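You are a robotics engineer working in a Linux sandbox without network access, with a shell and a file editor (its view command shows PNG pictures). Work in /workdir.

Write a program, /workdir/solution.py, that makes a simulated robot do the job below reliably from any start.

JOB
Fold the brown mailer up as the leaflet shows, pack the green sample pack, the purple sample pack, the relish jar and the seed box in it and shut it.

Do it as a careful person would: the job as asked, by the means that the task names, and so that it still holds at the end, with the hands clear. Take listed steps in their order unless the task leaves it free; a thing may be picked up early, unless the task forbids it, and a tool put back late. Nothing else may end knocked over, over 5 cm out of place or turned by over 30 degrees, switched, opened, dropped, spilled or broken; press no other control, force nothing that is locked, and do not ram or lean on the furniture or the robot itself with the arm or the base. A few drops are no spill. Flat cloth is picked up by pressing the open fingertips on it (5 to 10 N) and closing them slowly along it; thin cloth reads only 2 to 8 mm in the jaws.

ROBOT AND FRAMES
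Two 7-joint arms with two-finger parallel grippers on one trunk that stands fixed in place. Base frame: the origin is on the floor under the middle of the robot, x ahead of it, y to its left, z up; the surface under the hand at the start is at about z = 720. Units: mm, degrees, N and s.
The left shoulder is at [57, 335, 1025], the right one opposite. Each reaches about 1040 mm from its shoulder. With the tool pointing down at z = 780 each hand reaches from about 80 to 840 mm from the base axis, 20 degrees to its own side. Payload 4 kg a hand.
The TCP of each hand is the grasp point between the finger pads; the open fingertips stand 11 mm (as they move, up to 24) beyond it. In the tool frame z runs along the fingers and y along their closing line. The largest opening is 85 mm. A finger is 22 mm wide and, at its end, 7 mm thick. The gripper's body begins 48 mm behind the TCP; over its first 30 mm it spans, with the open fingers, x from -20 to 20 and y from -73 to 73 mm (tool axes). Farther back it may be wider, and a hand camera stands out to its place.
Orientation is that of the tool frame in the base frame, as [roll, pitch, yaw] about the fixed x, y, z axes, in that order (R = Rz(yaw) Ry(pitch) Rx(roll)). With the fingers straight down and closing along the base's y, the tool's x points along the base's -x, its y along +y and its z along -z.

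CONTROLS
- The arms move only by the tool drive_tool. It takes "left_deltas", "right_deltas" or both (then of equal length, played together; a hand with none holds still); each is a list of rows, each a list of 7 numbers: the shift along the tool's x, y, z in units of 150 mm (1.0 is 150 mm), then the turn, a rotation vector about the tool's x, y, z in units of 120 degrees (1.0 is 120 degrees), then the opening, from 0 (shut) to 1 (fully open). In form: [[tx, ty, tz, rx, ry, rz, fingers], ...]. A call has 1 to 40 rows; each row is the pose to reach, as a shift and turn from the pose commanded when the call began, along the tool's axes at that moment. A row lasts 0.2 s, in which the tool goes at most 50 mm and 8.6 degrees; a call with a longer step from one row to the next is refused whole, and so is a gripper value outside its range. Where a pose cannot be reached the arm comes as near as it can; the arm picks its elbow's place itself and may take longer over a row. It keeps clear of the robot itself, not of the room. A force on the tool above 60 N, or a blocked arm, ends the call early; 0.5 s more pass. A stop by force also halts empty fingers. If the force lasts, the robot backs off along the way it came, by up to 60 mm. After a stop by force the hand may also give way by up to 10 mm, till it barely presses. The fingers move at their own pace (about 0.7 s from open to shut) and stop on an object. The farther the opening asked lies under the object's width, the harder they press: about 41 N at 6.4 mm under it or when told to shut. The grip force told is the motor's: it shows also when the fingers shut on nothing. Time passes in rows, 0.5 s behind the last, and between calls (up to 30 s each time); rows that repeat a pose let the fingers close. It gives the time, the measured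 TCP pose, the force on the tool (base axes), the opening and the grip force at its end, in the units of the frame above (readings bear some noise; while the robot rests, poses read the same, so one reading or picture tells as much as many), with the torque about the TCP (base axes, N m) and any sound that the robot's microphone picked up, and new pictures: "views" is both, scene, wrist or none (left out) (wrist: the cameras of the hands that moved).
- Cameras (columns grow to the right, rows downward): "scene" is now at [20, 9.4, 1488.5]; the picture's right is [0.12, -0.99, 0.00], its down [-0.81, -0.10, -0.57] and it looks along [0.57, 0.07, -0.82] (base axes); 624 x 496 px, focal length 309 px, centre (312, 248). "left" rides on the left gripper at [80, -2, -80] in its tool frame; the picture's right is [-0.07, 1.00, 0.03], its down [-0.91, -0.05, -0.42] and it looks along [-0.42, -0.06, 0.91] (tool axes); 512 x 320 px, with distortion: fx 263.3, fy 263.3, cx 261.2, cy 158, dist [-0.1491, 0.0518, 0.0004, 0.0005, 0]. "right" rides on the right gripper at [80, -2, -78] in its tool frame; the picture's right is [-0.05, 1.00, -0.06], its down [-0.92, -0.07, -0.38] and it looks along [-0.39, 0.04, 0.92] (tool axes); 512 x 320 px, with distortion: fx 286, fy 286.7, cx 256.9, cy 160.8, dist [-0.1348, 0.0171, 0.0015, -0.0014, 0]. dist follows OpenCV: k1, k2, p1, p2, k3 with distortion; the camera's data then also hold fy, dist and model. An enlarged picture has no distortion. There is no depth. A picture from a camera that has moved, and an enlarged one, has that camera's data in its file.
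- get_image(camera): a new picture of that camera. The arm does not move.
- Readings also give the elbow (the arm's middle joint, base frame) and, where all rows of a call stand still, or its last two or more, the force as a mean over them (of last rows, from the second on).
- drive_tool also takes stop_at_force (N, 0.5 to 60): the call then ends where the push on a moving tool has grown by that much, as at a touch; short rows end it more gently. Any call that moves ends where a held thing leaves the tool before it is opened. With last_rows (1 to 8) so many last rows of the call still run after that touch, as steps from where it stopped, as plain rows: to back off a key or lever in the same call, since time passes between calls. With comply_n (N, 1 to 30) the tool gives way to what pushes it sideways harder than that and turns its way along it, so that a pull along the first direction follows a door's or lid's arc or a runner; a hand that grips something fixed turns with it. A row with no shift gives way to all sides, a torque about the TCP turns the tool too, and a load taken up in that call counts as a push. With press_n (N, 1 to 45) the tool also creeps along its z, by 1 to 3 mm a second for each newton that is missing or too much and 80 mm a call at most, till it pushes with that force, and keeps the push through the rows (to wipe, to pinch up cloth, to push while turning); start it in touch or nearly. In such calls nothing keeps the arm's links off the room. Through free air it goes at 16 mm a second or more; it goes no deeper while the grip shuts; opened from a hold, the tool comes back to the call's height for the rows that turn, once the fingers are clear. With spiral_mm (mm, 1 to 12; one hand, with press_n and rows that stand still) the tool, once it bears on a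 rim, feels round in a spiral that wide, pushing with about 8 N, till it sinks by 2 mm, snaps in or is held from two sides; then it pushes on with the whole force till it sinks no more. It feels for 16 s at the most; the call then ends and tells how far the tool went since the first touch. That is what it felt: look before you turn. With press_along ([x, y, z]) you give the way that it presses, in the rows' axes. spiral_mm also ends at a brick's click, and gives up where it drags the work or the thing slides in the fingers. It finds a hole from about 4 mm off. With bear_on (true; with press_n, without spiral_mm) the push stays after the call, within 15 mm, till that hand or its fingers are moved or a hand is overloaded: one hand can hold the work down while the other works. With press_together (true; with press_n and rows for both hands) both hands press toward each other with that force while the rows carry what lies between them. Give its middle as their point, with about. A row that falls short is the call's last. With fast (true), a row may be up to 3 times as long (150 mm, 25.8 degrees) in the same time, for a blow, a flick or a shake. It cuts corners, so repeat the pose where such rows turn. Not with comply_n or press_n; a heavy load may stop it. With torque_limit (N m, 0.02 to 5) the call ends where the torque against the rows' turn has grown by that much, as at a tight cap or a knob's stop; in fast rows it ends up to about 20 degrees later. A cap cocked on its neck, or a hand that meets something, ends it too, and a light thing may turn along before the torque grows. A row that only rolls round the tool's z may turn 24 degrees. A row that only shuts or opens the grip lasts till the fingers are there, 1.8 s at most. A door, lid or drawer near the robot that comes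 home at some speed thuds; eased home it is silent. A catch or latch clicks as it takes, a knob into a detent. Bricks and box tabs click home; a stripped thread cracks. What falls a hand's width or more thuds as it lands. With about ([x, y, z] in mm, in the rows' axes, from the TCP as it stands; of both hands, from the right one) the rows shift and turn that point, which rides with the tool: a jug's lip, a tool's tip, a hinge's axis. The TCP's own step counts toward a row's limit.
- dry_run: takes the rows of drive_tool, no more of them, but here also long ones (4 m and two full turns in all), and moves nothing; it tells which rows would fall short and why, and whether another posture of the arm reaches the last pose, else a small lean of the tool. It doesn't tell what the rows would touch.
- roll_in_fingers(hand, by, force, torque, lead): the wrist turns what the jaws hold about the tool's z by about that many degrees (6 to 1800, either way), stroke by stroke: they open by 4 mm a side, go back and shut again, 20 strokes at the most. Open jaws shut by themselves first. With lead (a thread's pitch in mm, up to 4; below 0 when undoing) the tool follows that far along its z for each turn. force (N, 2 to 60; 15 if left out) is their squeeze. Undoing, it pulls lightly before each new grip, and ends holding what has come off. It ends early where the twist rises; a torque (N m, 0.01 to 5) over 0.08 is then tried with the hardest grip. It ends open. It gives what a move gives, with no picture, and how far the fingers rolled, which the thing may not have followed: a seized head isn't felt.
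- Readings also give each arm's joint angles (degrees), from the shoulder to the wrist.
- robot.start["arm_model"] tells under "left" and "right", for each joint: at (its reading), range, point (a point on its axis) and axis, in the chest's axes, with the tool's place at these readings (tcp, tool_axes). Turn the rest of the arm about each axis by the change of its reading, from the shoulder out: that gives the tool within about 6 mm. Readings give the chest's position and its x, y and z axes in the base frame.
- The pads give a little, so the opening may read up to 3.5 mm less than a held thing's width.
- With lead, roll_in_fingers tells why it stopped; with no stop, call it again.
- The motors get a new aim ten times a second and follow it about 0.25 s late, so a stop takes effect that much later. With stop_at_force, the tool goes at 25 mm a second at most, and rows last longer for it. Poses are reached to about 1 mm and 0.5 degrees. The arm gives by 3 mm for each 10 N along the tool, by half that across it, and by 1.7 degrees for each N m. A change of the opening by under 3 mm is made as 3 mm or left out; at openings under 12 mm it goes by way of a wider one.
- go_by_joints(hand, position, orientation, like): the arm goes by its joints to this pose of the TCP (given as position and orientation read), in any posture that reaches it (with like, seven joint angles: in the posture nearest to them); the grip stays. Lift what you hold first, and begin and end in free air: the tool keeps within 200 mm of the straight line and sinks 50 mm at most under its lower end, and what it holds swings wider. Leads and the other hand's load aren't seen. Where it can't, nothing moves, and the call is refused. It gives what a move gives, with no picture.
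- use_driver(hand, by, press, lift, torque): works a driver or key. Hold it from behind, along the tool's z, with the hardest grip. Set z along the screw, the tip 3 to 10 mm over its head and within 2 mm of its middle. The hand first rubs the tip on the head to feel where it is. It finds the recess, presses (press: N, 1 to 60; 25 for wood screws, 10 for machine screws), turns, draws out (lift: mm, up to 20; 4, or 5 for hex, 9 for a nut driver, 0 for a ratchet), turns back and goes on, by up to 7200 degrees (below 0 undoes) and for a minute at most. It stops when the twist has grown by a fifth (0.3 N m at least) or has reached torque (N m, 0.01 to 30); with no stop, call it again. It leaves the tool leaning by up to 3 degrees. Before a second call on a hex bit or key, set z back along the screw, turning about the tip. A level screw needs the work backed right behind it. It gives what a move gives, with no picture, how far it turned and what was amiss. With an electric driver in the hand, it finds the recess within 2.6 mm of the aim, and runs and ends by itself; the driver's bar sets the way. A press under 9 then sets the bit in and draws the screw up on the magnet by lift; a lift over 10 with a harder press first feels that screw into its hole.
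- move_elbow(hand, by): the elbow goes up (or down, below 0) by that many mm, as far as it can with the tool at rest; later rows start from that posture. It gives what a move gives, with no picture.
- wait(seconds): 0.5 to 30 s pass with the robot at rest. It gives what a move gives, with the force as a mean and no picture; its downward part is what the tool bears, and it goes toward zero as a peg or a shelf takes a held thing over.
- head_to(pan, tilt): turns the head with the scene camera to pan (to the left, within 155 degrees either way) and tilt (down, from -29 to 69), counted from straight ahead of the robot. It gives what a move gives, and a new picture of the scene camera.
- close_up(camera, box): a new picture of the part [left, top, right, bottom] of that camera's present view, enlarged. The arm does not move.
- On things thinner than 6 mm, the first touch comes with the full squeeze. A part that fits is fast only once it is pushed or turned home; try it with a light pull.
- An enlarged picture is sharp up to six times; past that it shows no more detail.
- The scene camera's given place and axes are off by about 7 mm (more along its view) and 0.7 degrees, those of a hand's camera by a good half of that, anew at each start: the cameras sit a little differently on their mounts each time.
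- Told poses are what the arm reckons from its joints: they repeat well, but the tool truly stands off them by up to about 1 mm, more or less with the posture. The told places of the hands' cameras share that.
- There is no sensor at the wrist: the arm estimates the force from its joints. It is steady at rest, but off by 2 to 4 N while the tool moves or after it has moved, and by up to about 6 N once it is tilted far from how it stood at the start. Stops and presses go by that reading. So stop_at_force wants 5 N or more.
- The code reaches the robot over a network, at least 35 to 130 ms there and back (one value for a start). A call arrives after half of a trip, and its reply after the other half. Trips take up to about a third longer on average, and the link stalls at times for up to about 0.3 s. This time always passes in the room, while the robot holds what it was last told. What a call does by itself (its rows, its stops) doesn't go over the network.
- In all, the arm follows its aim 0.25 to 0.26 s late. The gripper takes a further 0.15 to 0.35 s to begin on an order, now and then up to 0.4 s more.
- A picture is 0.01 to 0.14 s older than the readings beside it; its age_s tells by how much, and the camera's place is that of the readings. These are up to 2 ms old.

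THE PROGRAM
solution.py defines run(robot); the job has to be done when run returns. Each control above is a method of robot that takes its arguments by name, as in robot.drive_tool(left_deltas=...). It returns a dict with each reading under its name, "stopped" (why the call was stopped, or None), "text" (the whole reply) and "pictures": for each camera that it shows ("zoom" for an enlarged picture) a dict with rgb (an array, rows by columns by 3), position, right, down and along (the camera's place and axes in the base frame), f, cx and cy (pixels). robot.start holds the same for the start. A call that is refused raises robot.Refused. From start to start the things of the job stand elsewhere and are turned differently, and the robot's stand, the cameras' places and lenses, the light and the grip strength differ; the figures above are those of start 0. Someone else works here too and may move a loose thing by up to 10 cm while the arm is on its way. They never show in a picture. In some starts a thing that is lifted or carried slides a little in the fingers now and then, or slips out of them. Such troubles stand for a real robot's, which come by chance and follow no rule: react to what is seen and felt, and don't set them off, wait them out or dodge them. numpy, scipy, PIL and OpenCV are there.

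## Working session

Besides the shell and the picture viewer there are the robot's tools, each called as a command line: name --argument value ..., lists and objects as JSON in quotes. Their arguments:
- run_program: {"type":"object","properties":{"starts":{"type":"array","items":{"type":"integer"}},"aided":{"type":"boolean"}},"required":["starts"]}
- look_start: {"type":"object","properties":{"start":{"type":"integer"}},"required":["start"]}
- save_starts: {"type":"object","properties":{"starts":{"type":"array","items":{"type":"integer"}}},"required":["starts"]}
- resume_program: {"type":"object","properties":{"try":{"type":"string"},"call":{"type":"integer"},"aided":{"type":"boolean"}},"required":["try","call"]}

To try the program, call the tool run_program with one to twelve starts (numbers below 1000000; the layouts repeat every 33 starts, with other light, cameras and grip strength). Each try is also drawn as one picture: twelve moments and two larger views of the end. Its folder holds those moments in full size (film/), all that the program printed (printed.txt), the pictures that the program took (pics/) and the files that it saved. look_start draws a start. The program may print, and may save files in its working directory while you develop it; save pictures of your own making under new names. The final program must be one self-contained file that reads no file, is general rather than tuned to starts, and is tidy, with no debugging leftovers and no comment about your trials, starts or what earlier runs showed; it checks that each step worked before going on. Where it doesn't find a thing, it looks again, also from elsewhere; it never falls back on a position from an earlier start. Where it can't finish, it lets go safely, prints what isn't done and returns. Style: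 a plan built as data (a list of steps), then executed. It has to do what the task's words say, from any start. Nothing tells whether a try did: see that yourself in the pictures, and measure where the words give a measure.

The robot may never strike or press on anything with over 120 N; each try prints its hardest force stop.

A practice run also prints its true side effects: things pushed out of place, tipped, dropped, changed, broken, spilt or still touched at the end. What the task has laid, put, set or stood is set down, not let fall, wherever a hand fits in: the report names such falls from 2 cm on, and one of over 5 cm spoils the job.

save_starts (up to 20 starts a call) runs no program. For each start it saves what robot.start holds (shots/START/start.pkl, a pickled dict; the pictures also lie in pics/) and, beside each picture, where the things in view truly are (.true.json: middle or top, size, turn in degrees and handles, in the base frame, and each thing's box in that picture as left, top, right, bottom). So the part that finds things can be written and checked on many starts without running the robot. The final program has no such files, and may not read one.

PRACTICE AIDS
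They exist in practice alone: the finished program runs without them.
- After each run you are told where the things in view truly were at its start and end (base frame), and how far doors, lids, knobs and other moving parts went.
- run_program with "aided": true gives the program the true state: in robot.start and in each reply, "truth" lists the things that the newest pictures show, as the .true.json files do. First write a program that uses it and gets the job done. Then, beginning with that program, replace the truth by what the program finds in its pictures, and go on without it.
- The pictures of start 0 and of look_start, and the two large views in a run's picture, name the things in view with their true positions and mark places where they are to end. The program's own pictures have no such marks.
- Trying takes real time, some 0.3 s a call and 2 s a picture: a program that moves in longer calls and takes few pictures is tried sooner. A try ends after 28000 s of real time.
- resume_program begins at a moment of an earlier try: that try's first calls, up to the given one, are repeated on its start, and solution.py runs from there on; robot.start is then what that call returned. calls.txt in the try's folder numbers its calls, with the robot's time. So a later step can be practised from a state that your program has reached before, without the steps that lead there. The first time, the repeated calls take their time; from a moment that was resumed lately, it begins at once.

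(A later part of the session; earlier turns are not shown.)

```bash
cd /workdir && cat dev/fold.py dev/lid.py dev/x.py; cat b.sh p.sh l.sh
```

```text
GIVE_ACROSS, GIVE_DOWN = 0.65, 0.43
SHOULDER = {"left": np.array([57.0, 335, 1025]), "right": np.array([57.0, -335, 1025])}
ARM_REACH, HAND_LENGTH = 715.0, 334.0
MIDDLE = np.array([0, 45.0, 0])


def wrap(degrees, period=360):
    return (degrees + period / 2) % period - period / 2


def yaw_of(M):
    return math.degrees(math.atan2(M[1, 0], M[0, 0]))


def reaching(hand, tip):
    """The most upright finger direction with which that hand reaches the point, and its lean."""
    away = unit((tip - SHOULDER[hand]) * [1, 1, 0])
    for lean in range(0, 70):
        along = sin(lean) * away - cos(lean) * Z
        if np.linalg.norm(tip - HAND_LENGTH * along - SHOULDER[hand]) < ARM_REACH:
            break
    return along, lean


class Job:
    def __init__(self, robot):
        self.rig = Rig(robot)
        self.M = self.table = None
        self.held, self.angles = {}, {}

    def locate(self):
        self.M = true_frame(self.rig)
        if self.table is not None:
            self.M[2, 3] = self.table

    def tip(self, hand):
        return apply(self.rig.pose(hand), Z * tip_reach(self.rig.reading[hand + "_opening"]))

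    def home(self):
        for h in HANDS:
            T = from_posture([430, -SIDE[h] * 290, 980, 0, 0, SIDE[h] * 110])
            self.rig.call("go_by_joints", hand=h, position=T[:3, 3].tolist(),
                          orientation=Rotation.from_matrix(T[:3, :3]).as_euler("xyz", degrees=True).tolist(), like=[-45, 38, -70, 100, 38, 78, 65])
            self.rig.aim[h] = T
            out(h, self.rig.reading[h + '_joint angles'], self.rig.reading[h + '_elbow'], self.rig.reading['time'])

    def feel_table(self, hand, point):
        rig = self.rig
        rig.travel({hand: [self.at(hand, (*point, z), (0, 0), 110) for z in (80, 15)]}, jaws={hand: 0})
        rig.drive({hand: [self.at(hand, (*point, -10), (0, 0), 110)]}, step=2, stop_at_force=6)
        self.table = self.tip(hand)[2] - 3
        out('table', self.table, self.M[2, 3], rig.force(hand))
        self.M[2, 3] = self.table
        rig.drive({hand: [self.at(hand, (*point, 80), (0, 0), 110)]})

    def at(self, hand, tip, *args, **kw):
        return finger_pose(self.M, hand, tip, *args, **kw)

    def log(self, tag, hands=HANDS):
        log(self.rig, tag, self.M, hands)

    def rest_pose(self, hand):
        return self.at(hand, (250, -40, 170), (15, 0), 135)

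    def rest(self, *hands):
        self.rig.travel({h: [self.rest_pose(h)] for h in hands or HANDS}, jaws={h: 0 for h in hands or HANDS})

    def hold_path(self, hand, point, lean, roll, height=80):
        self.held[hand] = (point, lean, roll)
        return [self.at(hand, (*point, z), lean, roll) for z in (height, 14)]

    def hold_pose(self, hand, force, shift=(0, 0)):
        point, lean, roll = self.held[hand]
        return self.at(hand, (*np.add(point, shift), 3 - force * 0.52), lean, roll, push=-Z)

    def unhold(self, hand, height=80):
        point, lean, roll = self.held.pop(hand)
        self.rig.drive({hand: [self.at(hand, (*point, z), lean, roll) for z in (0, 12, 40, height)]})


POCKETS = [((161.5, -73), (-102.5, 227)), ((-161.5, -73), (102.5, 227)),
           ((161.5, -73), (-161.5, 73)), ((-161.5, -73), (161.5, 73))]


def standing(hand, tip):
    along, _ = reaching(hand, tip)
    axes = tool_axes(along, (0, SIDE[hand], 0))
    return frame(tip + Z * (11 * abs(axes[2, 0]) + 6.5 * abs(axes[2, 1])) - along * tip_reach(0), axes)


def steer(job, goal):
    rig = job.rig
    for _ in range(5):
        job.locate()
        M = job.M
        wanted = wrap(yaw_of(goal) - yaw_of(M))
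        start, end = apply(M, MIDDLE), apply(goal, MIDDLE)
        if abs(wanted) < 5 and np.linalg.norm(end - start) < 14:
            return
        options = []
        for pair in POCKETS:
            right, left = sorted(apply(M, [(*p, 0) for p in pair]), key=lambda p: p[1])
            slant = math.degrees(math.atan2(right[0] - left[0], left[1] - right[1]))
            swing = np.clip(slant + wanted, -62, 62) - slant
            lean = max(reaching("left", left)[1], reaching("right", right)[1])
            options.append((abs(wanted - swing) + 10 * max(0, abs(slant) - 62) + 10 * max(0, lean - 30) + lean / 10,
                            swing, {"left": left, "right": right}))
        _, swing, tips = min(options, key=lambda o: o[0])
        track = {h: [p + (end - start) * t for t in np.linspace(0, 1, 6)]
                    + [end + turn(Z, a) @ (p - start) for a in np.linspace(0, swing, int(abs(swing) / 6) + 2)[1:]] for h, p in tips.items()}
        rig.travel({h: [standing(h, t[0] + z * Z) for z in (90, 12)] for h, t in track.items()}, jaws={h: 0 for h in HANDS})
        rig.drive({h: [standing(h, t[0] + 5 * Z)] + [standing(h, p) for p in [t[0]] + t + [t[-1]]] for h, t in track.items()}, step=22)
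        job.log('steered')
        rig.drive({h: [standing(h, t[-1] + 90 * Z)] for h, t in track.items()})


def pry(job, hand, hinge, outward, length, hold, roll, press, top=45, keep=False):
    rig, other = job.rig, OTHER[hand]
    hinge, outward = np.array([*hinge, 0.0]), np.array([*outward, 0.0])

    def edge(angle, radius, offset=(0, 0, 0)):
        return job.at(hand, hinge + radius * (cos(angle) * outward + sin(angle) * Z) + offset, (0, 0), roll, push=-outward)

    job.locate()
    rig.travel({other: job.hold_path(other, *hold),
                hand: [edge(0, length + 10, 80 * Z), edge(0, length + 10, 10 * Z)]}, jaws={hand: 0, other: 0})
    rig.drive({other: [job.hold_pose(other, 42)], hand: [edge(0, length + 7, -2.5 * Z)]}, step=8)
    rig.drive({other: [job.hold_pose(other, 42, outward[:2] * [-1, 1] * press * 0.6)], hand: [edge(0, length - press, -2.5 * Z)]}, step=4)
    job.log('push')
    rig.drive({hand: [edge(a, length, -outward * press) for a in range(0, top + 1, 3)]})
    job.log('lifted', [hand])
    rig.drive({other: [job.hold_pose(other, 42)], hand: [edge(top - 5, length + 6), edge(top - 15, length + 20)]}, step=15)
    if not keep:
        job.unhold(other)
    job.log('pried', [])


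def raise_back(job, hand='right'):
    rig, other = job.rig, OTHER[hand]
    job.locate()
    def P(angle, radius, lean, x=10):
        n = np.array([0, -sin(angle), cos(angle)]) if angle > 75 else -Y
        return job.at(hand, (x, 56.5 + radius * cos(angle), 1.5 + radius * sin(angle)), (15, lean), 0, push=n)
    rig.travel({other: job.hold_path(other, (145, -25), (45, 0), 170),
                hand: [P(10, 232, 0), P(4, 225, 0)]}, jaws={hand: 0, other: 0})
    rig.drive({other: [job.hold_pose(other, 38)], hand: [P(1, 220, 0)]}, step=8)
    rig.drive({hand: [P(*s) for s in ((1, 210, 0), (8, 203, 0), (16, 198, 5), (30, 191, 10), (45, 190, 15), (60, 192, 15),
                                      (75, 194, 15), (90, 196, 10), (110, 198, 0), (125, 199, 0), (142, 200, 0))]}, step=14)
    job.log('over', [hand])
    rig.call('wait', seconds=5)
    job.angles['back wall'] = 72
    rig.drive({hand: [P(a, 200, l) for a, l in ((125, 0), (110, 0), (95, 5), (80, 15), (62, 20))]}, step=30)
    def Q(angle, radius=45, x=-10):
        n = np.array([0, -sin(angle), cos(angle)])
        return job.at(hand, np.array([x, 56.5 + radius * cos(angle), 1.5 + radius * sin(angle)]) - 1.5 * n, (15, 23), 0, push=n)
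    rig.travel({hand: [job.at(hand, (0, 150, 40), (15, 20), 0)]})
    job.log('behind')
    rig.drive({hand: [Q(a) for a in np.linspace(60, 165, 15)]}, step=15)
    job.log('top')
    rig.call('wait', seconds=7)
    job.log('top', [hand])
    job.angles['back wall'] = 88
    rig.drive({hand: [Q(a) for a in np.linspace(165, 65, 9)] + [job.at(hand, (20, 125, 70), (15, 15), 0), job.at(hand, (230, 125, 120), (15, 5), 0)]})
    job.unhold(other)
    job.log('back', [])
    rig.travel({hand: [job.at(hand, (280, 40, 170), (20, 0), 60), job.rest_pose(hand)], other: [job.rest_pose(other)]})


def carry(job, goal, hand='right'):
    rig = job.rig
    job.locate()
    rig.travel({hand: [grip_pose(job, hand, z) for z in (110, 70, 26)]}, jaws={hand: 30})
    rig.drive({hand: [(grip_pose(job, hand, 26), 0)]})
    job.M = goal
    rig.drive({hand: [grip_pose(job, hand, 26)]}, step=10, spin=3)
    ungrip_front(job, hand)
    job.log('carried', [])
    job.rest()


def raise_front(job, top=165):
    rig, hand, other = job.rig, 'right', 'left'
    def P(angle, radius=45):
        n = np.array([0, sin(angle), cos(angle)])
        return job.at(hand, np.array([55, -56.5 - radius * cos(angle), 1.5 + radius * sin(angle)]) - 1.5 * n, (20, np.interp(angle, (20, 110), (0, -15))), 180, push=n if angle > 70 else Y)
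    rig.travel({hand: [P(15, 72), P(6, 65)]})
    rig.drive({hand: [P(a) for a in np.linspace(8, top, 22)]}, step=8)
    job.log('top')
    rig.call('wait', seconds=7)
    job.log('top', [hand])
    job.angles['front wall'] = 88
    rig.drive({hand: [P(a) for a in np.linspace(top, 65, 9)] + [P(60, 100)]})
    job.unhold(other)
    job.log('front', [])
    job.rest()


def grip_pose(job, hand, z, forward=0):
    return job.at(hand, (42, -56.5 - forward, z), (22, 0), 90, 3)


def grip_front(job, hand, z=26):
    rig = job.rig
    rig.travel({hand: [grip_pose(job, hand, *p) for p in ((100, 40), (72, 30), (70, 6), (z, 5))]}, jaws={hand: 26})
    rig.drive({hand: [(grip_pose(job, hand, z), 0)]})
    rig.drive({hand: [grip_pose(job, hand, z - 8)]}, step=4)
    job.log('gripped', [hand])


def ungrip_front(job, hand, z=26):
    rig = job.rig
    rig.drive({hand: [grip_pose(job, hand, z)]}, step=4)
    rig.drive({hand: [(grip_pose(job, hand, z), 26)]})
    rig.drive({hand: [grip_pose(job, hand, *p) for p in ((z + 3, 6), (70, 6), (72, 30), (100, 50))]})


def fold_ear(job, hand, back, top=168):
    """back: +1 for the back ear, -1 for the front one"""
    rig = job.rig
    lean = (42, -10) if back > 0 else (25, 0)
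    def P(angle, radius=38, z=26):
        u = np.array([cos(angle), -back * sin(angle), 0])
        n = np.array([-sin(angle), -back * cos(angle), 0])
        return job.at(hand, np.array([95, back * 58.5, z]) + radius * u - 1.5 * n, (lean[0], lean[1] * np.interp(angle, (100, top), (1, 2.7))), 180, push=n)
    rig.travel({hand: [job.at(hand, (190, 0, 70), lean, 180), job.at(hand, (180, back * 95, 40), lean, 180), P(-25, 47)]})
    rig.drive({hand: [P(a) for a in np.linspace(-5, top, 18)]}, step=10)
    job.log('ear top', [hand])
    rig.drive({hand: [P(a) for a in np.linspace(top, 93, 6)]}, step=15)
    job.log('ear held', [hand])
    rig.call('wait', seconds=8)
    job.angles[f"{hand} {'back' if back > 0 else 'front'} ear"] = 90
    rig.drive({hand: [P(70), P(50), job.at(hand, (190, 0, 70), lean, 180)]})
    job.log('ear', [])


def fold_ears(job, hand):
    job.locate()
    grip_front(job, OTHER[hand])
    fold_ear(job, hand, 1)
    fold_ear(job, hand, -1)
    ungrip_front(job, OTHER[hand])
    job.rest()


def roll_side(job, hand, press=16):
    rig = job.rig
    job.locate()
    grip_front(job, OTHER[hand])
    seat_back(job, hand)
    def edge(angle, radius, offset=(0, 0, 0)):
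        return job.at(hand, np.array([163.1 + radius * cos(angle), -29, radius * sin(angle)]) + offset, (0, 0), 150, push=-X)
    rig.travel({hand: [edge(0, 68, 80 * Z), edge(0, 68, 10 * Z)]}, jaws={hand: 0})
    rig.drive({hand: [edge(0, 64, -2.5 * Z)]}, step=6)
    brace = grip_pose(job, OTHER[hand], 18)
    brace[:3, 3] += job.M[:3, 0] * SIDE[hand] * press * 0.7
    rig.drive({hand: [edge(0, 57.4 - press, -2.5 * Z)], OTHER[hand]: [brace]}, step=4)
    job.log('push')
    rig.drive({hand: [edge(a, 57.4, -X * press) for a in range(0, 55, 3)]})
    job.log('lifted', [hand])
    rig.drive({hand: [edge(50, 64), edge(35, 80)], OTHER[hand]: [grip_pose(job, OTHER[hand], 18)]}, step=15)
    job.angles[hand + ' inner wall'] = 28
    job.log('pried', [])

    def closed(x, z, lean):
        return job.at(hand, (x, -8, z), (lean, -6), 180), 0
    def astride(inner, outer):
        (x, z), (dx, dz) = np.add(inner, outer) / 2, np.subtract(outer, inner)
        opening = math.hypot(dx, dz)
        return job.at(hand, (x, -8, z), (math.degrees(math.atan2(-dz, dx)), -6), 180, opening), opening
    brace = job.M @ frame((0, -56.5, 0), turn(X, 3)) @ frame((0, 56.5, 0)) @ np.linalg.inv(job.M) @ grip_pose(job, OTHER[hand], 18)
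    rig.travel({hand: [closed(243, 30, 10)[0], closed(235, 6, 10)[0]], OTHER[hand]: [brace]})
    def go(*stations):
        for s in stations:
            rig.drive({hand: [s], OTHER[hand]: [brace]}, step=6, spin=4)
            job.log('roll', [hand])
    rig.drive({hand: [closed(*s) for s in ((215, 12, 10), (201, 38, 10), (180, 60, 15), (156, 78, 20), (132, 89, 25), (108, 94, 30), (82, 94, 30), (70, 91, 30))]}, step=12)
    job.log('raised', [hand])
    rig.drive({hand: [closed(*s) for s in ((108, 96, 30), (135, 92, 30), (175, 85, 35), (168, 52, 45), (150, 52, 45), (125, 65, 45), (103, 68, 45))]}, step=25)
    rig.drive({hand: [closed(93, 63, 40), closed(88, 57, 35), closed(89, 52, 15)]}, step=4, spin=4)
    rig.call('wait', seconds=2)
    job.log('ironed', [hand])
    rig.drive({hand: [closed(100, 70, 15), closed(160, 85, 35), astride((131, 109), (170, 70))]}, step=25)
    rig.drive({hand: [astride((89, 75), (130, 30)), astride((73, 84), (113, 34)), astride((62, 86), (100, 35)), astride((54, 64), (100, 35))]}, step=12)
    go(astride((57, 42), (100, 32)), astride((63, 29), (100, 28)), astride((75, 27), (100, 27)), astride((83, 27), (100, 27)), astride((89, 27), (100, 27)))
    def shut(z):
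        return job.at(hand, (94.8, -8, z), (0, -6), 180, 10), 0
    go(shut(27), shut(20), shut(13), shut(6))
    job.angles.update({f'{hand} {p}': 90 for p in ('outer wall', 'wall top', 'inner wall')})
    go(shut(15), (shut(15)[0], 30))
    rig.drive({hand: [job.at(hand, (95, -15, 75), (0, -6), 180)]})
    job.log('off', [hand])
    go(closed(95, 72, 0), closed(95, 60, 0), closed(95, 53, 0), closed(95, 44, 0), closed(95, 70, 0))
    rig.drive({hand: [job.at(hand, (95, -15, 100), (0, -6), 180)]})
    ungrip_front(job, OTHER[hand])
    job.log('side', [])
    job.rest()


def seat_back(job, hand):
    rig = job.rig
    def P(x, y):
        return job.at(hand, (x, y, 118), (45, 0), 170)
    rig.travel({hand: [P(190, 60), P(180, 125), P(112, 125)]}, jaws={hand: 0})
    rig.drive({hand: [P(112, 45)]}, step=12)
    job.log('seat', [hand])
    rig.drive({hand: [P(112, 85), P(190, 85)]})
    job.log('seated', [])


LID_HINGE = np.array([56.5, 59.5])


def on_lid(lid, height, depth=0.0):
    """(y, z) of the point this far up the lid and this far in front of its middle plane."""
    return LID_HINGE + height * np.array([-sin(lid), cos(lid)]) - depth * np.array([cos(lid), sin(lid)])


def on_tuck(lid, tuck, radius, proud=1.5):
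    return on_lid(lid, 109.7 + radius * cos(tuck) + proud * sin(tuck), radius * sin(tuck) - proud * cos(tuck))


def fold_wing(job, hand, top=179):
    rig = job.rig
    def P(angle, radius=40, z=113):
        u = np.array([cos(angle), -sin(angle), 0])
        n = np.array([-sin(angle), -cos(angle), 0])
        return job.at(hand, np.array([87, 56.5, z]) + radius * u - 1.5 * n, (58, np.interp(angle, (40, 150), (0, -50))), np.interp(angle, (40, 150), (90, 72)), push=n)
    rig.travel({hand: [job.at(hand, (190, 30, 130), (58, 0), 90), job.at(hand, (180, 90, 120), (58, 0), 90), P(-25, 46)]}, jaws={hand: 0})
    for a, b in ((-5, 110), (110, top)):
        rig.drive({hand: [P(a) for a in np.linspace(a, b, 10)]}, step=10)
        job.log(f'wing {b}', [hand])
    rig.call('wait', seconds=7)
    job.log('held', [hand])
    rig.drive({hand: [P(a) for a in np.linspace(top, 60, 8)] + [job.at(hand, (190, 10, 130), (58, 0), 90)]}, step=15)
    job.angles[f"{hand} lid wing"] = 96
    job.log('wing', [])


def fold_tuck(job, hand, top=100):
    rig = job.rig
    def P(tuck, rise=0):
        y, z = on_tuck(np.interp(tuck, (40, 70), (-3, -1)), tuck, 51.3) + (2, -2)
        return job.at(hand, (25, y, z + rise), (15, 0), 180)
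    rig.travel({hand: [job.at(hand, (170, 0, 250), (20, 0), 175), P(31, 30), P(31, 6)]}, jaws={hand: 0})
    for a, b in ((31, 70), (70, top)):
        rig.drive({hand: [P(a) for a in np.linspace(a, b, 6)]}, step=10)
        job.log(f'tuck {b}', [hand])
    job.angles["tuck flap"] = 50
    rig.drive({hand: [P(a) for a in np.linspace(top, 45, 5)] + [P(45, 20)]}, step=15)
    job.log('tuck', [])


def shut_lid(job, hand):
    rig, other = job.rig, OTHER[hand]
    def cage(lid, tuck, lean, radius=38, slack=0, rise=0):
        front, across = on_tuck(lid, tuck, radius), np.array([cos(lean), -sin(lean)])
        normal = np.array([cos(lid), sin(lid)])
        opening = (on_lid(lid, 0, -1.5) - front) @ normal / (across @ normal) + slack
        y, z = front + across * opening / 2
        return job.at(hand, (10, y, z + rise), (0, lean), 90, opening), opening
    def P(lid, lean, opening, offset=(0, 0)):
        y, z = on_lid(lid, 72, -1.5) + offset + opening / 2 * np.array([-cos(lean), sin(lean)])
        return job.at(hand, (10, y, z), (0, lean), 90, opening), opening
    def block(x, y, z):
        return job.at(other, (x, y, z), (56, 42), 15, push=-Y)
    rig.travel({hand: [cage(0, 45, 10, slack=12, rise=25)[0]]}, jaws={hand: 40})
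    for s in (cage(0, 50, 12, slack=10), cage(0, 70, 16, slack=5), cage(0, 92, 20)):
        rig.drive({hand: [s]}, step=6, spin=4)
        job.log('cage', [hand])
    ungrip_front(job, other, 18)
    rig.travel({other: [job.at(other, (170, -80, 110), (30, 0), 90), block(170, 100, 90), block(20, 85, 35), block(-5, 58.5, 30)]}, jaws={other: 0})
    for s in (cage(15, 95, 8), cage(30, 98, -5), cage(45, 103, -18), cage(57, 110, -28), cage(68, 109, -35), P(72, -30, 62), P(80, -22, 62), P(88, -15, 62), P(94, -15, 62)):
        rig.drive({hand: [s]}, step=6, spin=4)
        job.log('shut', [hand])
    rig.call('wait', seconds=10)
    job.log('held')
    snap(rig, 'shut', job.M)
    rig.travel({other: [block(20, 85, 35), block(170, 100, 90)]})
    for s in (P(90, -15, 62), P(85, -15, 62), P(60, -15, 70), P(60, -15, 70, (0, 60))):
        rig.drive({hand: [s]}, step=6, spin=4)
        job.log('leave', [hand])
    job.rest()
    rig.call('wait', seconds=20)
    job.log('end', [])
def run(robot):
    job = Job(robot); job.table = 720.74; job.locate()
    part(job)
def part(job):
    job.angles.update({k: 90 for k in PANELS if k.endswith(('ear', 'wall', 'top'))}); job.angles['tuck flap'] = 31
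    grip_front(job, 'right', 18); fold_wing(job, 'left'); ungrip_front(job, 'right'); job.rest()
    job.locate()
    grip_front(job, 'left', 18); fold_wing(job, 'right'); fold_tuck(job, 'right')
    shut_lid(job, 'right')
    snap(job.rig, 'b', job.M)
#!/bin/bash
cd /workdir; cat dev/core.py dev/model.py dev/dbg.py "$@" > solution.py; python3 -m py_compile solution.py
#!/bin/bash
d=$(ls -dt /workdir/runs/* | head -1); echo $d; cat $d/log.txt; tail -1 $d/calls.txt; python3 /workdir/dev/mont.py $d "${1:-s[0-9]*.png}" ${2:-3} ${3:-480} 2>/dev/null
#!/bin/bash
# logs of all tries of the newest run; optional grep pattern
n=$(ls -d /workdir/runs/* | sed 's/.*runs\///; s/_.*//' | sort -n | tail -1)
for d in /workdir/runs/${n}_*; do echo "== $(basename $d) $(tail -1 $d/calls.txt)"; grep -E "${1:-.}" $d/log.txt | cut -c1-${2:-400}; tail -4 $d/printed.txt; done
```

```bash
cd /workdir && tail -30 runs/024_start2/solution.py; cat runs/024_start2/log.txt | cut -c1-220; tail -12 runs/029_start2/solution.py; cat dev/fake.py; cat /tmp/f.py
```

```text
    job.angles.update({f'{hand} {p}': 90 for p in ('outer wall', 'wall top', 'inner wall')})
    rig.drive({hand: [(s[0], 30)]})
    job.log('opened', [hand])
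    rig.drive({hand: [job.at(hand, (95, -15, 100), (0, -6), 180)]})
    ungrip_front(job, OTHER[hand])
    job.log('side', [])
    job.rest()
def run(robot):
    job = Job(robot); job.locate(); job.home()
    job.feel_table('right', (0, 0))
    steer(job, frame((505, 0, job.M[2, 3]), turn(Z, -90)))
    job.rest()
    part(job)
def part(job):
    pry(job, 'right', (45, -56.5), (0, -1), 57.5, ((-15, 25), (33, 0), 180), 180, 17, keep=True)
    job.angles['front wall'] = 20
    raise_front(job)
    carry(job, frame((425, -20, job.M[2, 3]), turn(Z, -90)))
    pry(job, 'right', (45, 224.2), (0, 1), 51.3, ((-40, 135), (35, 0), 170), 0, 15, 54)
    job.angles['tuck flap'] = 30
    raise_back(job)
    carry(job, frame((505, 0, job.M[2, 3]), turn(Z, -90)))
    snap(job.rig, 'a', job.M)
    fold_ears(job, 'right')
    fold_ears(job, 'left')
    snap(job.rig, 'b', job.M)
    roll_side(job, 'right')
    snap(job.rig, 'c', job.M)
    roll_side(job, 'left')
    snap(job.rig, 'd', job.M)
left [-45.0, 32.6, -77.4, 103.2, 33.5, 72.2, 68.3] [209.1, 493.9, 1383.1] 4.5
right [-44.6, 32.6, -77.2, 103.0, 33.7, 72.4, 68.3] [210.0, -493.0, 1382.8] 9.0
STOP 14.8 stopped in row 9 (right hand): the force on the tool changed by as much as was asked; the commanded pose now lies on the row's line, as far along as the tool got
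table 720.7382323260719 720.0 [0.  0.7 2.1]
[22] steered: l tip[-154.   -88.3    0.4] err[-0.2 -0.4  0.4] F[ 0.1  0.9 -2.3] o0.0 | r tip[ -9.5 282.7  -0.3] err[-1.2 -1.6 -0.3] F[ 0.5 -2.2  4.9] o0.0 | M499,1,722 y-92 t0  
[32] push: l tip[16.  26.7  3.5] err[ 0.6 11.3 18.5] F[-0.3  9.8 29. ] o0.0 | r tip[  43.8 -123.3    0.1] err[ -1.3 -14.7   2.6] F[  3.8 -22.9  13.3] o0.0 | M500,-1,722 y-92 t0  
[36] lifted: r tip[  44.8 -101.7   42.4] err[ -0.3 -10.1   1.7] F[  2.9 -18.4  11.2] o0.0 | M504,-1,722 y-91 t0 fW=47 
[38] pried: M504,-1,722 y-91 t0 fW=19 
[45] top: l tip[16.2 29.6  3.4] err[ 0.9  4.2 18.5] F[-3.9  0.7 29.7] o0.0 | r tip[ 51.9 -19.   25.1] err[-2.8 -5.   8.2] F[  0.6 -11.4  17.5] o0.0 | M505,-2,722 y-90 t0 LfE=-30 RfE=-30 fW=148 
[52] top: r tip[ 52.  -16.1  20.1] err[-2.8 -2.1  3.3] F[-2.6 -5.3  7.9] o0.0 | M505,-2,722 y-90 t0 LfE=-61 RfE=-61 fW=156 
[57] front: M501,0,722 y-90 t0 LfE=-32 RfE=-32 fW=92 
[69] carried: M425,-20,722 y-90 t0 LfE=-32 RfE=-32 fW=90 
[78] push: l tip[ 45.2 136.7   4.1] err[ 4.9 -7.1 18. ] F[ -2.  -14.   28.9] o0.0 | r tip[ 49.2 286.    3.8] err[ 4.2 13.5  6.3] F[-1.2 22.   1.6] o0.0 | M425,-22,722 y-91 t0 fW=90 tuck=4 
[83] lifted: r tip[ 48.1 256.1  48.1] err[3.1 5.2 6.6] F[2.6 7.1 8.2] o0.0 | M425,-22,722 y-91 t0 fW=90 tuck=66 
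[86] pried: M423,-18,722 y-91 t0 fW=90 tuck=30 
[100] over: r tip[  9.5 -97.7 129.9] err[-0.5 -1.6 -1.1] F[-1.1  1.2  1.1] o0.0 | M422,-19,722 y-91 t0 LWt=0 LfE=-32 fW=90 lid=9 tuck=39 
[110] behind: l tip[-143.8  -25.     6.1] err[ 0.9 -0.2 16.7] F[-2.2 -1.2 40.2] o0.0 | r tip[ -1.1 149.7  40.5] err[-1.1 -0.3  0.5] F[-0.9  2.8  0.1] o0.0 | M422,-19,722 y-91 t0 LWt=0 LfE=-32 bW=70 lid=1 tuck=31 
[115] top: l tip[-143.5  -25.1    6.1] err[ 1.2 -0.2 16.7] F[-1.9 -0.4 39.7] o0.0 | r tip[-9.6 23.2 31.8] err[ 0.6  8.8 14.3] F[ 2.2 10.7 26.6] o0.0 | M421,-19,722 y-91 t0 LWt=0 LbE=-7 LfE=-32 RbE=-5 bW=141 fW=90 lid=1 
[122] top: r tip[-10.   18.4  25.3] err[0.1 4.1 7.8] F[ 1.5  7.1 15.3] o0.0 | M421,-19,722 y-91 t0 LbE=-33 LfE=-32 RbE=-33 bW=150 fW=90 lid=1 
[129] back: M420,-17,722 y-91 t0 LbE=-14 LfE=-32 RbE=-14 fW=90 lid=1 
[143] carried: M505,1,722 y-90 t0 LfE=-32 RbE=-14 RfE=-32 bW=86 fW=90 lid=1 tuck=31 
[150] gripped: l tip[-41.8 -56.2  26. ] err[0.2 0.2 8. ] F[-2.7 -2.8 16.5] o2.9 | M505,1,722 y-90 t0 LbE=-14 LfE=-32 RfE=-32 bW=86 fW=90 lid=1 
[158] ear top: r tip[59.1 38.7 25.5] err[-1.  -0.6 -0.6] F[-1.6  0.8  0.6] o0.0 | M506,0,722 y-90 t0 LfE=-32 RbE=160 RfE=-32 bW=76 fW=90 lid=1 
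[160] ear held: r tip[99.2 20.  25. ] err[-0.2 -0.1 -1. ] F[-1.3  0.7  0.7] o0.0 | M506,0,722 y-90 t0 LfE=-32 RbE=94 RfE=-32 bW=76 fW=90 
[170] ear: M506,0,722 y-90 t0 LfE=-32 RbE=83 RfE=-32 fW=90 
[177] ear top: r tip[ 60.3 -37.5  25.3] err[-0.4 -0.1 -0.7] F[0.7 2.2 1.2] o0.0 | M507,1,722 y-90 t0 LfE=-32 RbE=82 RfE=172 bW=76 fW=89 
[179] ear held: r tip[100.8 -20.9  25.5] err[-0.2 -0.8 -0.5] F[-0.3  1.2  0.4] o0.0 | M507,1,722 y-90 t0 LfE=-32 RbE=82 RfE=96 fW=90 
[189] ear: M507,1,722 y-90 t0 LfE=-32 RbE=82 RfE=89 fW=90 
[199] gripped: r tip[ 41.6 -56.9  24.8] err[-0.4 -0.3  6.8] F[ 2.1 -3.9 17.9] o2.9 | M505,2,722 y-90 t0 LfE=-32 RbE=82 RfE=89 bW=76 fW=90 lid=1 
[207] ear top: l tip[-59.9  39.   26.6] err[ 0.3 -0.4  0.6] F[ 1.2 -0.6 -0.9] o0.0 | M505,2,722 y-90 t0 LbE=160 LfE=-32 RbE=82 RfE=89 bW=74 fW=90 
[209] ear held: l tip[-100.6   20.3   26.5] err[-1.1  0.2  0.5] F[2.  1.9 0.6] o0.0 | M505,2,722 y-90 t0 LbE=92 LfE=-32 RbE=82 RfE=89 fW=90 
[219] ear: M505,3,722 y-90 t0 LbE=82 LfE=-32 RbE=82 RfE=89 fW=90 
[226] ear top: l tip[-61.3 -37.6  26.3] err[-0.7 -0.2  0.3] F[1.6 2.5 0.5] o0.0 | M507,2,722 y-90 t0 LbE=82 LfE=172 RbE=82 RfE=89 bW=74 fW=90 
[228] ear held: l tip[-101.   -20.4   25.7] err[-0.  -0.3 -0.3] F[3.5 0.4 0.2] o0.0 | M507,2,722 y-90 t0 LbE=82 LfE=97 RbE=82 RfE=89 fW=90 
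[238] ear: M507,2,722 y-90 t0 LbE=82 LfE=89 RbE=82 RfE=89 fW=90 
[248] gripped: l tip[-41.7 -56.9  25.9] err[ 0.2 -0.5  7.9] F[-0.3 -2.7 17.7] o2.9 | M505,1,722 y-90 t0 LbE=82 LfE=89 RfE=89 bW=75 fW=90 lid=1 
[253] push: l tip[-40.  -55.   25.8] err[-9.3  1.4  7.8] F[-17.9  -1.4  20.9] o2.9 | r tip[232.8 -28.    0.2] err[16.4  1.   2.7] F[25.  -2.9 13.2] o0.0 | M506,-1,722 y-90 t0 LbE=82 LfE=89 RfE=89 bW=75 fW=90 
[258] lifted: r tip[196.9 -27.6  54.1] err[4.7 1.3 7.7] F[ 9.2 -3.6 23. ] o0.0 | M507,-1,722 y-90 t0 LbE=82 LfE=89 RbE=82 RfE=89 RiW=67 fW=90 
[259] pried: M507,-1,722 y-90 t0 LbE=82 LfE=89 RWt=1 RfE=89 RiW=31 bW=75 fW=90 
[262] roll: r tip[215.8  -7.7  11.5] err[0.6 0.2 0. ] F[ 1.2 -0.4  1.1] o0.0 | M506,-1,722 y-90 t0 LbE=82 LfE=89 RWt=2 RbE=82 RfE=89 RiW=40 fW=90 
[264] roll: r tip[200.9  -8.6  36.6] err[-0.3 -0.7 -0.9] F[-0.1 -0.7 -1.3] o0.0 | M506,-1,722 y-90 t0 LbE=82 LfE=89 RWt=6 RbE=82 RfE=89 RiW=46 RoW=10 fW=90 
[265] roll: r tip[179.2  -7.6  55.9] err[-0.   0.4 -1.2] F[ 2.  -0.9 -0.1] o0.0 | M506,-1,722 y-90 t0 LbE=82 LfE=89 RWt=8 RbE=82 RfE=89 RiW=54 RoW=19 fW=90 
[267] roll: r tip[153.1  -8.3  73.5] err[-0.8 -0.4 -0.9] F[ 0.8 -0.  -0.4] o0.0 | M507,-1,722 y-90 t0 LbE=82 LfE=89 RWt=10 RbE=82 RfE=89 RiW=57 RoW=35 fW=90 
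[268] roll: r tip[132.1  -8.   83.3] err[-0.4 -0.2 -0.8] F[ 2.  -0.4  0. ] o0.0 | M507,-1,722 y-90 t0 LbE=82 LfE=89 RWt=9 RbE=82 RfE=89 RiW=54 RoW=51 fW=90 
[270] roll: r tip[121.3  -7.6  82.1] err[-0.5  0.3 -0.6] F[ 0.4 -0.8  0.9] o25.0 | M507,0,722 y-90 t0 LbE=82 LfE=89 RWt=8 RbE=82 RfE=89 RiW=51 RoW=67 fW=90 
[271] roll: r tip[107.2  -8.6  75.8] err[-1.3 -0.7 -0.8] F[-1.7 -0.3  1.8] o48.3 | M507,0,722 y-90 t0 LbE=82 LfE=89 RWt=8 RbE=87 RfE=89 RiW=51 RoW=82 fW=90 
[272] roll: r tip[85.1 -8.9 69.5] err[-0.9 -1.  -0.6] F[-0.3  0.5  1.6] o48.3 | M507,0,722 y-90 t0 LbE=82 LfE=89 RWt=11 RbE=91 RfE=90 RiW=58 RoW=90 fW=90 
[274] roll: r tip[80.5 -8.9 57.9] err[ 0.5 -0.8 -0. ] F[ 1.5 -3.5  3.8] o46.4 | M507,0,722 y-90 t0 LbE=82 LfE=89 RWt=14 RbE=91 RfE=90 RiW=74 RoW=90 fW=90 
[276] roll: r tip[80.7 -7.9 46. ] err[1.3 0.2 0.4] F[ 3.2 -1.4  5.4] o42.2 | M507,0,722 y-90 t0 LbE=82 LfE=89 RWt=12 RbE=91 RfE=92 RiW=99 RoW=90 fW=90 
[277] roll: r tip[83.4 -8.  36.3] err[ 0.8 -0.   0.4] F[1.  0.1 2.7] o35.5 | M507,0,722 y-90 t0 LbE=82 LfE=89 RWt=10 RbE=91 RfE=92 RiW=121 RoW=90 fW=90 
[278] roll: r tip[86.1 -8.  32.3] err[-2.1 -0.   5.1] F[-0.8 -2.1 13.7] o30.7 | M507,0,722 y-90 t0 LbE=82 LfE=89 RWt=21 RbE=90 RfE=90 RiW=122 RoW=90 fW=90 
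[280] roll: r tip[87.8 -7.8 30.8] err[-6.9  0.1  8.7] F[-6.  -3.3 18.4] o27.5 | M507,0,722 y-90 t0 LbE=82 LfE=89 RWt=30 RbE=89 RfE=90 RiW=118 RoW=90 fW=90 
[281] squeezed: l tip[-40.7 -55.2  25.8] err[1.1 1.1 7.7] F[-0.1  0.6 15.7] o2.9 | r tip[88.8 -7.8 29.7] err[-5.9  0.1  7.7] F[-5.4 -3.7 16. ] o25.6 | M507,0,722 y-90 t0 LbE=82 LfE=89 RWt=35 RbE=89 RfE=90 RiW=117 RoW=90 
[287] opened: r tip[93.3 -7.7 27.9] err[-1.7  0.2  5.6] F[-3.4 -1.   3. ] o30.7 | M507,0,722 y-90 t0 LbE=82 LfE=89 RWt=37 RbE=90 RfE=90 RiW=118 RoW=90 fW=90 
[292] side: M505,1,722 y-90 t0 LbE=82 LfE=89 RWt=22 RbE=83 RfE=89 RiW=69 RoW=51 fW=90 lid=1 
[299] gripped: r tip[ 40.9 -56.9  24.6] err[-1.2 -0.5  6.6] F[ 1.3 -3.4 16.4] o2.9 | M505,2,722 y-90 t0 LfE=89 RWt=22 RbE=83 RfE=89 RiW=69 RoW=51 bW=79 fW=90 lid=1 
[304] push: l tip[-232.7  -29.2   -0.2] err[-16.3  -0.1   2.3] F[-21.5  -0.1   6.8] o0.0 | r tip[ 39.1 -55.2  24.3] err[8.3 1.2 6.3] F[16.4 -3.  19.4] o2.9 | M507,3,722 y-90 t0 RWt=22 RbE=83 RfE=89 RiW=69 RoW=51 bW=79 fW
[308] lifted: l tip[-197.4  -28.8   53.6] err[-5.1  0.2  7.2] F[-10.   -1.6  16.2] o0.0 | M507,3,722 y-90 t0 LfE=89 LiW=66 RWt=22 RbE=83 RfE=89 RiW=69 RoW=51 fW=90 
[309] pried: M507,4,722 y-90 t0 LWt=1 LiW=30 RWt=22 RbE=83 RfE=89 RiW=69 RoW=51 bW=79 fW=89 
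[312] roll: l tip[-216.2   -8.2   11.4] err[-0.9 -0.2 -0.1] F[-2.3  2.  -0.2] o0.0 | M507,4,722 y-90 t0 LWt=3 LfE=89 LiW=40 RWt=22 RbE=83 RfE=89 RiW=69 RoW=51 fW=90 
[314] roll: l tip[-201.8   -8.8   37.6] err[-0.5 -0.8  0.1] F[ 0.   1.7 -1.1] o0.0 | M507,4,722 y-90 t0 LWt=6 LfE=89 LiW=46 LoW=10 RWt=22 RbE=83 RfE=89 RiW=69 RoW=51 fW=90 
[316] roll: l tip[-179.9   -8.5   56.7] err[-0.7 -0.5 -0.4] F[ 0.8 -0.1 -3.1] o0.0 | M507,4,722 y-90 t0 LWt=9 LfE=89 LiW=54 LoW=18 RWt=22 RbE=83 RfE=89 RiW=69 RoW=51 fW=90 
[317] roll: l tip[-155.4   -8.6   74.5] err[-1.4 -0.6  0.1] F[-0.6 -0.4  1.2] o0.0 | M507,3,722 y-90 t0 LWt=10 LbE=82 LfE=89 LiW=57 LoW=34 RWt=22 RfE=89 RiW=69 RoW=51 fW=90 
[319] roll: l tip[-132.3   -8.2   84.1] err[ 0.2 -0.2  0. ] F[0.9 1.7 0. ] o0.0 | M507,3,722 y-90 t0 LWt=10 LbE=82 LfE=89 LiW=56 LoW=48 RfE=89 RiW=69 RoW=51 fW=90 
[320] roll: l tip[-122.4   -8.3   82.9] err[-0.5 -0.3  0.3] F[0.  3.5 1.1] o25.0 | M507,3,722 y-90 t0 LWt=9 LbE=82 LfE=89 LiW=54 LoW=64 RfE=89 RiW=69 RoW=51 fW=90 
[322] roll: l tip[-108.3   -8.4   75.8] err[ 0.1 -0.4 -0.7] F[-0.6  2.2  2.5] o48.0 | M507,3,722 y-90 t0 LWt=8 LbE=87 LfE=89 LiW=54 LoW=79 RfE=89 RiW=69 RoW=51 fW=90 
[323] roll: l tip[-85.9  -8.5  68.9] err[ 0.1 -0.5 -1.1] F[-0.2  1.6 -0.1] o47.7 | M507,3,722 y-90 t0 LWt=11 LbE=90 LfE=90 LiW=58 LoW=90 RfE=89 RiW=69 RoW=51 fW=90 
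[325] roll: l tip[-80.8  -8.4  57.2] err[-0.8 -0.4 -0.7] F[-0.2  3.2  1. ] o46.1 | M507,3,722 y-90 t0 LWt=13 LbE=90 LfE=90 LiW=76 LoW=90 RfE=89 RiW=69 RoW=51 fW=90 
STOP 326.9 stopped in row 2 (left hand): the held thing left the tool; the commanded pose is now the measured one
[327] roll: l tip[-80.4  -8.7  46.1] err[0. 0. 0.] F[1.7 1.6 0.2] o42.9 | M507,2,722 y-90 t0 LWt=11 LbE=90 LfE=90 LiW=99 LoW=90 RWt=22 RfE=89 RiW=69 RoW=51 fW=90 ['stopped in row 2 (left hand): the held thing left the to
[329] roll: l tip[-83.3  -7.5  36.4] err[-0.7  0.6  0.7] F[-1.   0.1  1. ] o33.9 | M508,2,722 y-90 t0 LWt=10 LbE=90 LfE=90 LiW=122 LoW=90 RWt=22 RfE=89 RiW=69 RoW=51 fW=89 
[330] roll: l tip[-90.3  -7.1  29.9] err[-1.7  0.8  3.3] F[-2.5  0.   8.3] o19.5 | M508,2,722 y-90 t0 LWt=33 LbE=90 LfE=91 LiW=126 LoW=90 RWt=22 RfE=89 RiW=69 RoW=51 fW=89 
[332] roll: l tip[-93.6  -7.   27. ] err[1.3 0.8 5.4] F[ 0.9 -0.1 14.3] o13.1 | M508,1,722 y-90 t0 LWt=48 LbE=90 LfE=90 LiW=124 LoW=90 RWt=22 RfE=89 RiW=69 RoW=51 fW=89 
[333] squeezed: l tip[-95.6  -6.9  25.8] err[-0.5  1.   4.2] F[-0.6  0.1  9.8] o9.3 | r tip[ 40.4 -54.6  24.4] err[-1.5  1.7  6.4] F[0.8 0.7 1.8] o3.2 | M508,1,722 y-90 t0 LWt=56 LbE=90 LfE=90 LiW=123 LoW=90 RWt=22 RfE=8
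[339] opened: l tip[-95.9  -7.4  26.3] err[-0.8  0.6  4. ] F[ 2.   1.8 -0.1] o30.1 | M507,3,722 y-90 t0 LWt=48 LbE=89 LfE=90 LiW=112 LoW=89 RWt=22 RfE=89 RiW=69 RoW=51 fW=89 
[343] side: M507,2,722 y-90 t0 LWt=31 LbE=82 LfE=89 LiW=70 LoW=52 RfE=89 RiW=69 fW=85 lid=1 
    job.log('seat', [hand])
    rig.drive({hand: [P(112, 85), P(190, 85)]})
    job.log('seated', [])
def run(robot):
    job = Job(robot); job.table = 720.74; job.locate()
    job.angles.update({k: 88 for k in PANELS if k.endswith(('ear', 'front wall', 'back wall'))})
    part(job)
def part(job):
    roll_side(job, 'right')
    snap(job.rig, 'c', job.M)
    roll_side(job, 'left')
    snap(job.rig, 'd', job.M)
"""kinematic stand-in for the robot: reports joint margins and clearances per call"""
import sys, pickle, inspect, numpy as np
from scipy.spatial.transform import Rotation as R
from scipy.spatial import cKDTree
sys.path.insert(0,'/workdir')
import solution as S
S.out=lambda *a: print(*a) if a and a[0]=='STOP' else None
S.log=lambda *a,**k:None; S.snap=lambda *a,**k:None
st=pickle.load(open('/workdir/shots/2/start.pkl','rb'))
def box(x0,x1,y0,y1,d0,d1,s=5):
    g=[np.linspace(a,b,max(2,int(abs(b-a)/s)+1)) for a,b in ((x0,x1),(y0,y1),(d0,d1))]
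    P=np.stack(np.meshgrid(*g,indexing='ij'),-1); m=np.ones(P.shape[:3],bool); m[1:-1,1:-1,1:-1]=False
    return P[m]
def cyl(r,d0,d1): return np.array([(r*np.cos(a),r*np.sin(a),d) for d in np.arange(d0,d1,8) for a in np.linspace(0,6.28,28)])
_c={}
def cloud(o):
    o=round(o/3)*3
    if o in _c: return _c[o]
    b=S.tip_reach(0)-S.tip_reach(o); h=o/2
    tip=[box(-11,11,h,h+6.5,b,b+6,3),box(-11,11,h,h+12.5,b+8,b+37,4)]
    body=[box(-13 if d<60 else -17,13 if d<60 else 17,h if d<70 else 0,np.interp(d,(38+b,46+b,85),(h+12.5,h+30,62)),d,d+1) for d in np.arange(40+b,86,4)]
    body+=[box(-20,20,0,np.interp(d,(90,125),(62,40)),d,d+1,8) for d in range(90,125,8)]
    mir=lambda L:np.vstack(L+[p*[1,-1,1] for p in L])
    body=np.vstack([mir(body),box(-55,-20,-18,18,107,150,8),box(62,97,-13,13,105,140,7),box(20,70,-13,13,125,150,8),cyl(38,125,170),cyl(46,170,380),box(0,80,-48,48,165,195,10)])
    _c[o]=[p*[1,1,-1]+[0,0,S.tip_reach(0)] for p in (mir(tip),body)]
    return _c[o]
def panel_gap(name,T,P):
    q=S.apply(np.linalg.inv(T),P); o=np.array(S.PANELS[name][3],float); e=np.roll(o,-1,0)-o
    n=np.c_[e[:,1],-e[:,0]]/np.linalg.norm(e,axis=1)[:,None]
    a=(q[:,:2]@n.T-(o*n).sum(1)).max(1); b=abs(q[:,2]-1.5)-1.5
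    return np.hypot(np.maximum(a,0),np.maximum(b,0)).min()
class Arm:
    def __init__(s,m):
        s.at=np.array(m['at']); s.p=np.array(m['point'])+[0,0,1025]; s.a=np.array(m['axis']); s.lim=np.array(m['range'])
        s.T=S.frame(np.array(m['tcp'])+[0,0,1025],R.from_matrix(np.array(m['tool_axes']).T).as_matrix()); s.q=s.at.copy()
    def fk(s):
        T=np.eye(4); P=[];A=[]
        for p,a,d in zip(s.p,s.a,s.q-s.at):
            P.append(S.apply(T,p)); A.append(T[:3,:3]@a); r=S.turn(a,d); T=T@S.frame(p-r@p,r)
        return T@s.T,np.array(P),np.array(A)
    def ik(s,G,n=6):
        for _ in range(n):
            T,P,A=s.fk(); e=np.r_[(G-T)[:3,3]/300,R.from_matrix(G[:3,:3]@T[:3,:3].T).as_rotvec()]
            if abs(e).max()<2e-3: break
            J=np.c_[np.cross(A,T[:3,3]-P)/300,A].T
            s.q=s.q+np.clip(np.degrees(J.T@np.linalg.solve(J@J.T+1e-3*np.eye(6),e)),-15,15); s.q[3]=max(s.q[3],2)
        s.G=G
class Fake:
    class Refused(Exception): pass
    def __init__(s):
        s.arm={h:Arm(st['arm_model'][h]) for h in S.HANDS}; s.open={h:85 for h in S.HANDS}; s.t=0; s.job=None
        for a in s.arm.values(): a.G=a.T
        s.start={**st,**s.reply()}
    def reply(s):
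        d={'stopped':None,'text':'','time':s.t}
        for h,a in s.arm.items():
            d.update({h+'_position':a.G[:3,3],h+'_orientation':R.from_matrix(a.G[:3,:3]).as_euler('xyz',degrees=True),h+'_opening':s.open[h],h+'_ft_force':[0,0,0],h+'_joint angles':a.q,h+'_elbow':0})
        return d
    def wait(s,seconds): s.t+=seconds; return s.reply()
    def go_by_joints(s,hand,position,orientation,like):
        s.arm[hand].q=np.array(like,float); s.arm[hand].ik(S.frame(position,R.from_euler('xyz',orientation,degrees=True).as_matrix()),40); return s.reply()
    def drive_tool(s,**k):
        rows={h:k[h+'_deltas'] for h in S.HANDS if h+'_deltas' in k}; G0={h:s.arm[h].G for h in rows}; W={}; job=s.job
        def note(key,v,i):
            if key not in W or v<W[key][0]: W[key]=(v,i)
        F=S.panel_frames(job.angles); n=len(next(iter(rows.values())))
        for i in range(n):
            for h in rows:
                r=np.array(rows[h][i]); a=s.arm[h]; a.ik(G0[h]@S.frame(r[:3]*150,R.from_rotvec(r[3:6]*120,degrees=True).as_matrix())); s.open[h]=r[6]*85
                m=np.minimum(a.q-a.lim[:,0],a.lim[:,1]-a.q)
                for j in range(7):
                    if m[j]<8: note(f'{h[0]}J{j+1}',m[j],i)
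                w=np.linalg.norm(S.apply(a.G,(0,0,-310))-a.p[1])
                if w>722: note(f'{h[0]}far',735-w,i)
            C={h:[S.apply(np.linalg.inv(job.M)@s.arm[h].G,c) for c in cloud(s.open[h])] for h in S.HANDS}
            d=cKDTree(np.vstack(C['left'])).query(np.vstack(C['right'])[::3],distance_upper_bound=40)[0].min()
            if d<30: note('hands',d,i)
            for h in rows:
                if C[h][1][:,2].min()<6: note(f'{h[0]}table',C[h][1][:,2].min(),i)
                for nm,T in F.items():
                    for part,c,lim in zip('TB',C[h],(3,6)):
                        g=panel_gap(nm,T,c)
                        if g<lim: note(f"{h[0]}{part}:{''.join(S.AB.get(w,w) for w in nm.split())}",g,i)
        s.t+=n*.2+.5
        if W:
            f=[f'{x.function}:{x.lineno}' for x in inspect.stack(0) if x.filename.endswith('solution.py') and x.function not in('call','drive','travel','run')]
            print(f'{s.t:.0f}s','<'.join(f[:2]),f'n{n}',' '.join(f'{k}={v:.0f}@{i}' for k,(v,i) in W.items()))
        return s.reply()
def make(x=505,y=0,yaw=-90,**angles):
    f=Fake(); job=S.Job(f); f.job=job; job.M=S.frame((x,y,720),S.turn(S.Z,yaw)); job.locate=lambda *a,**k:None; job.angles={}
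    job.home(); return job
import sys; sys.path.insert(0,'/workdir/dev')
from fake import *
job=make(505,0); job.rest(); S.part(job)
```

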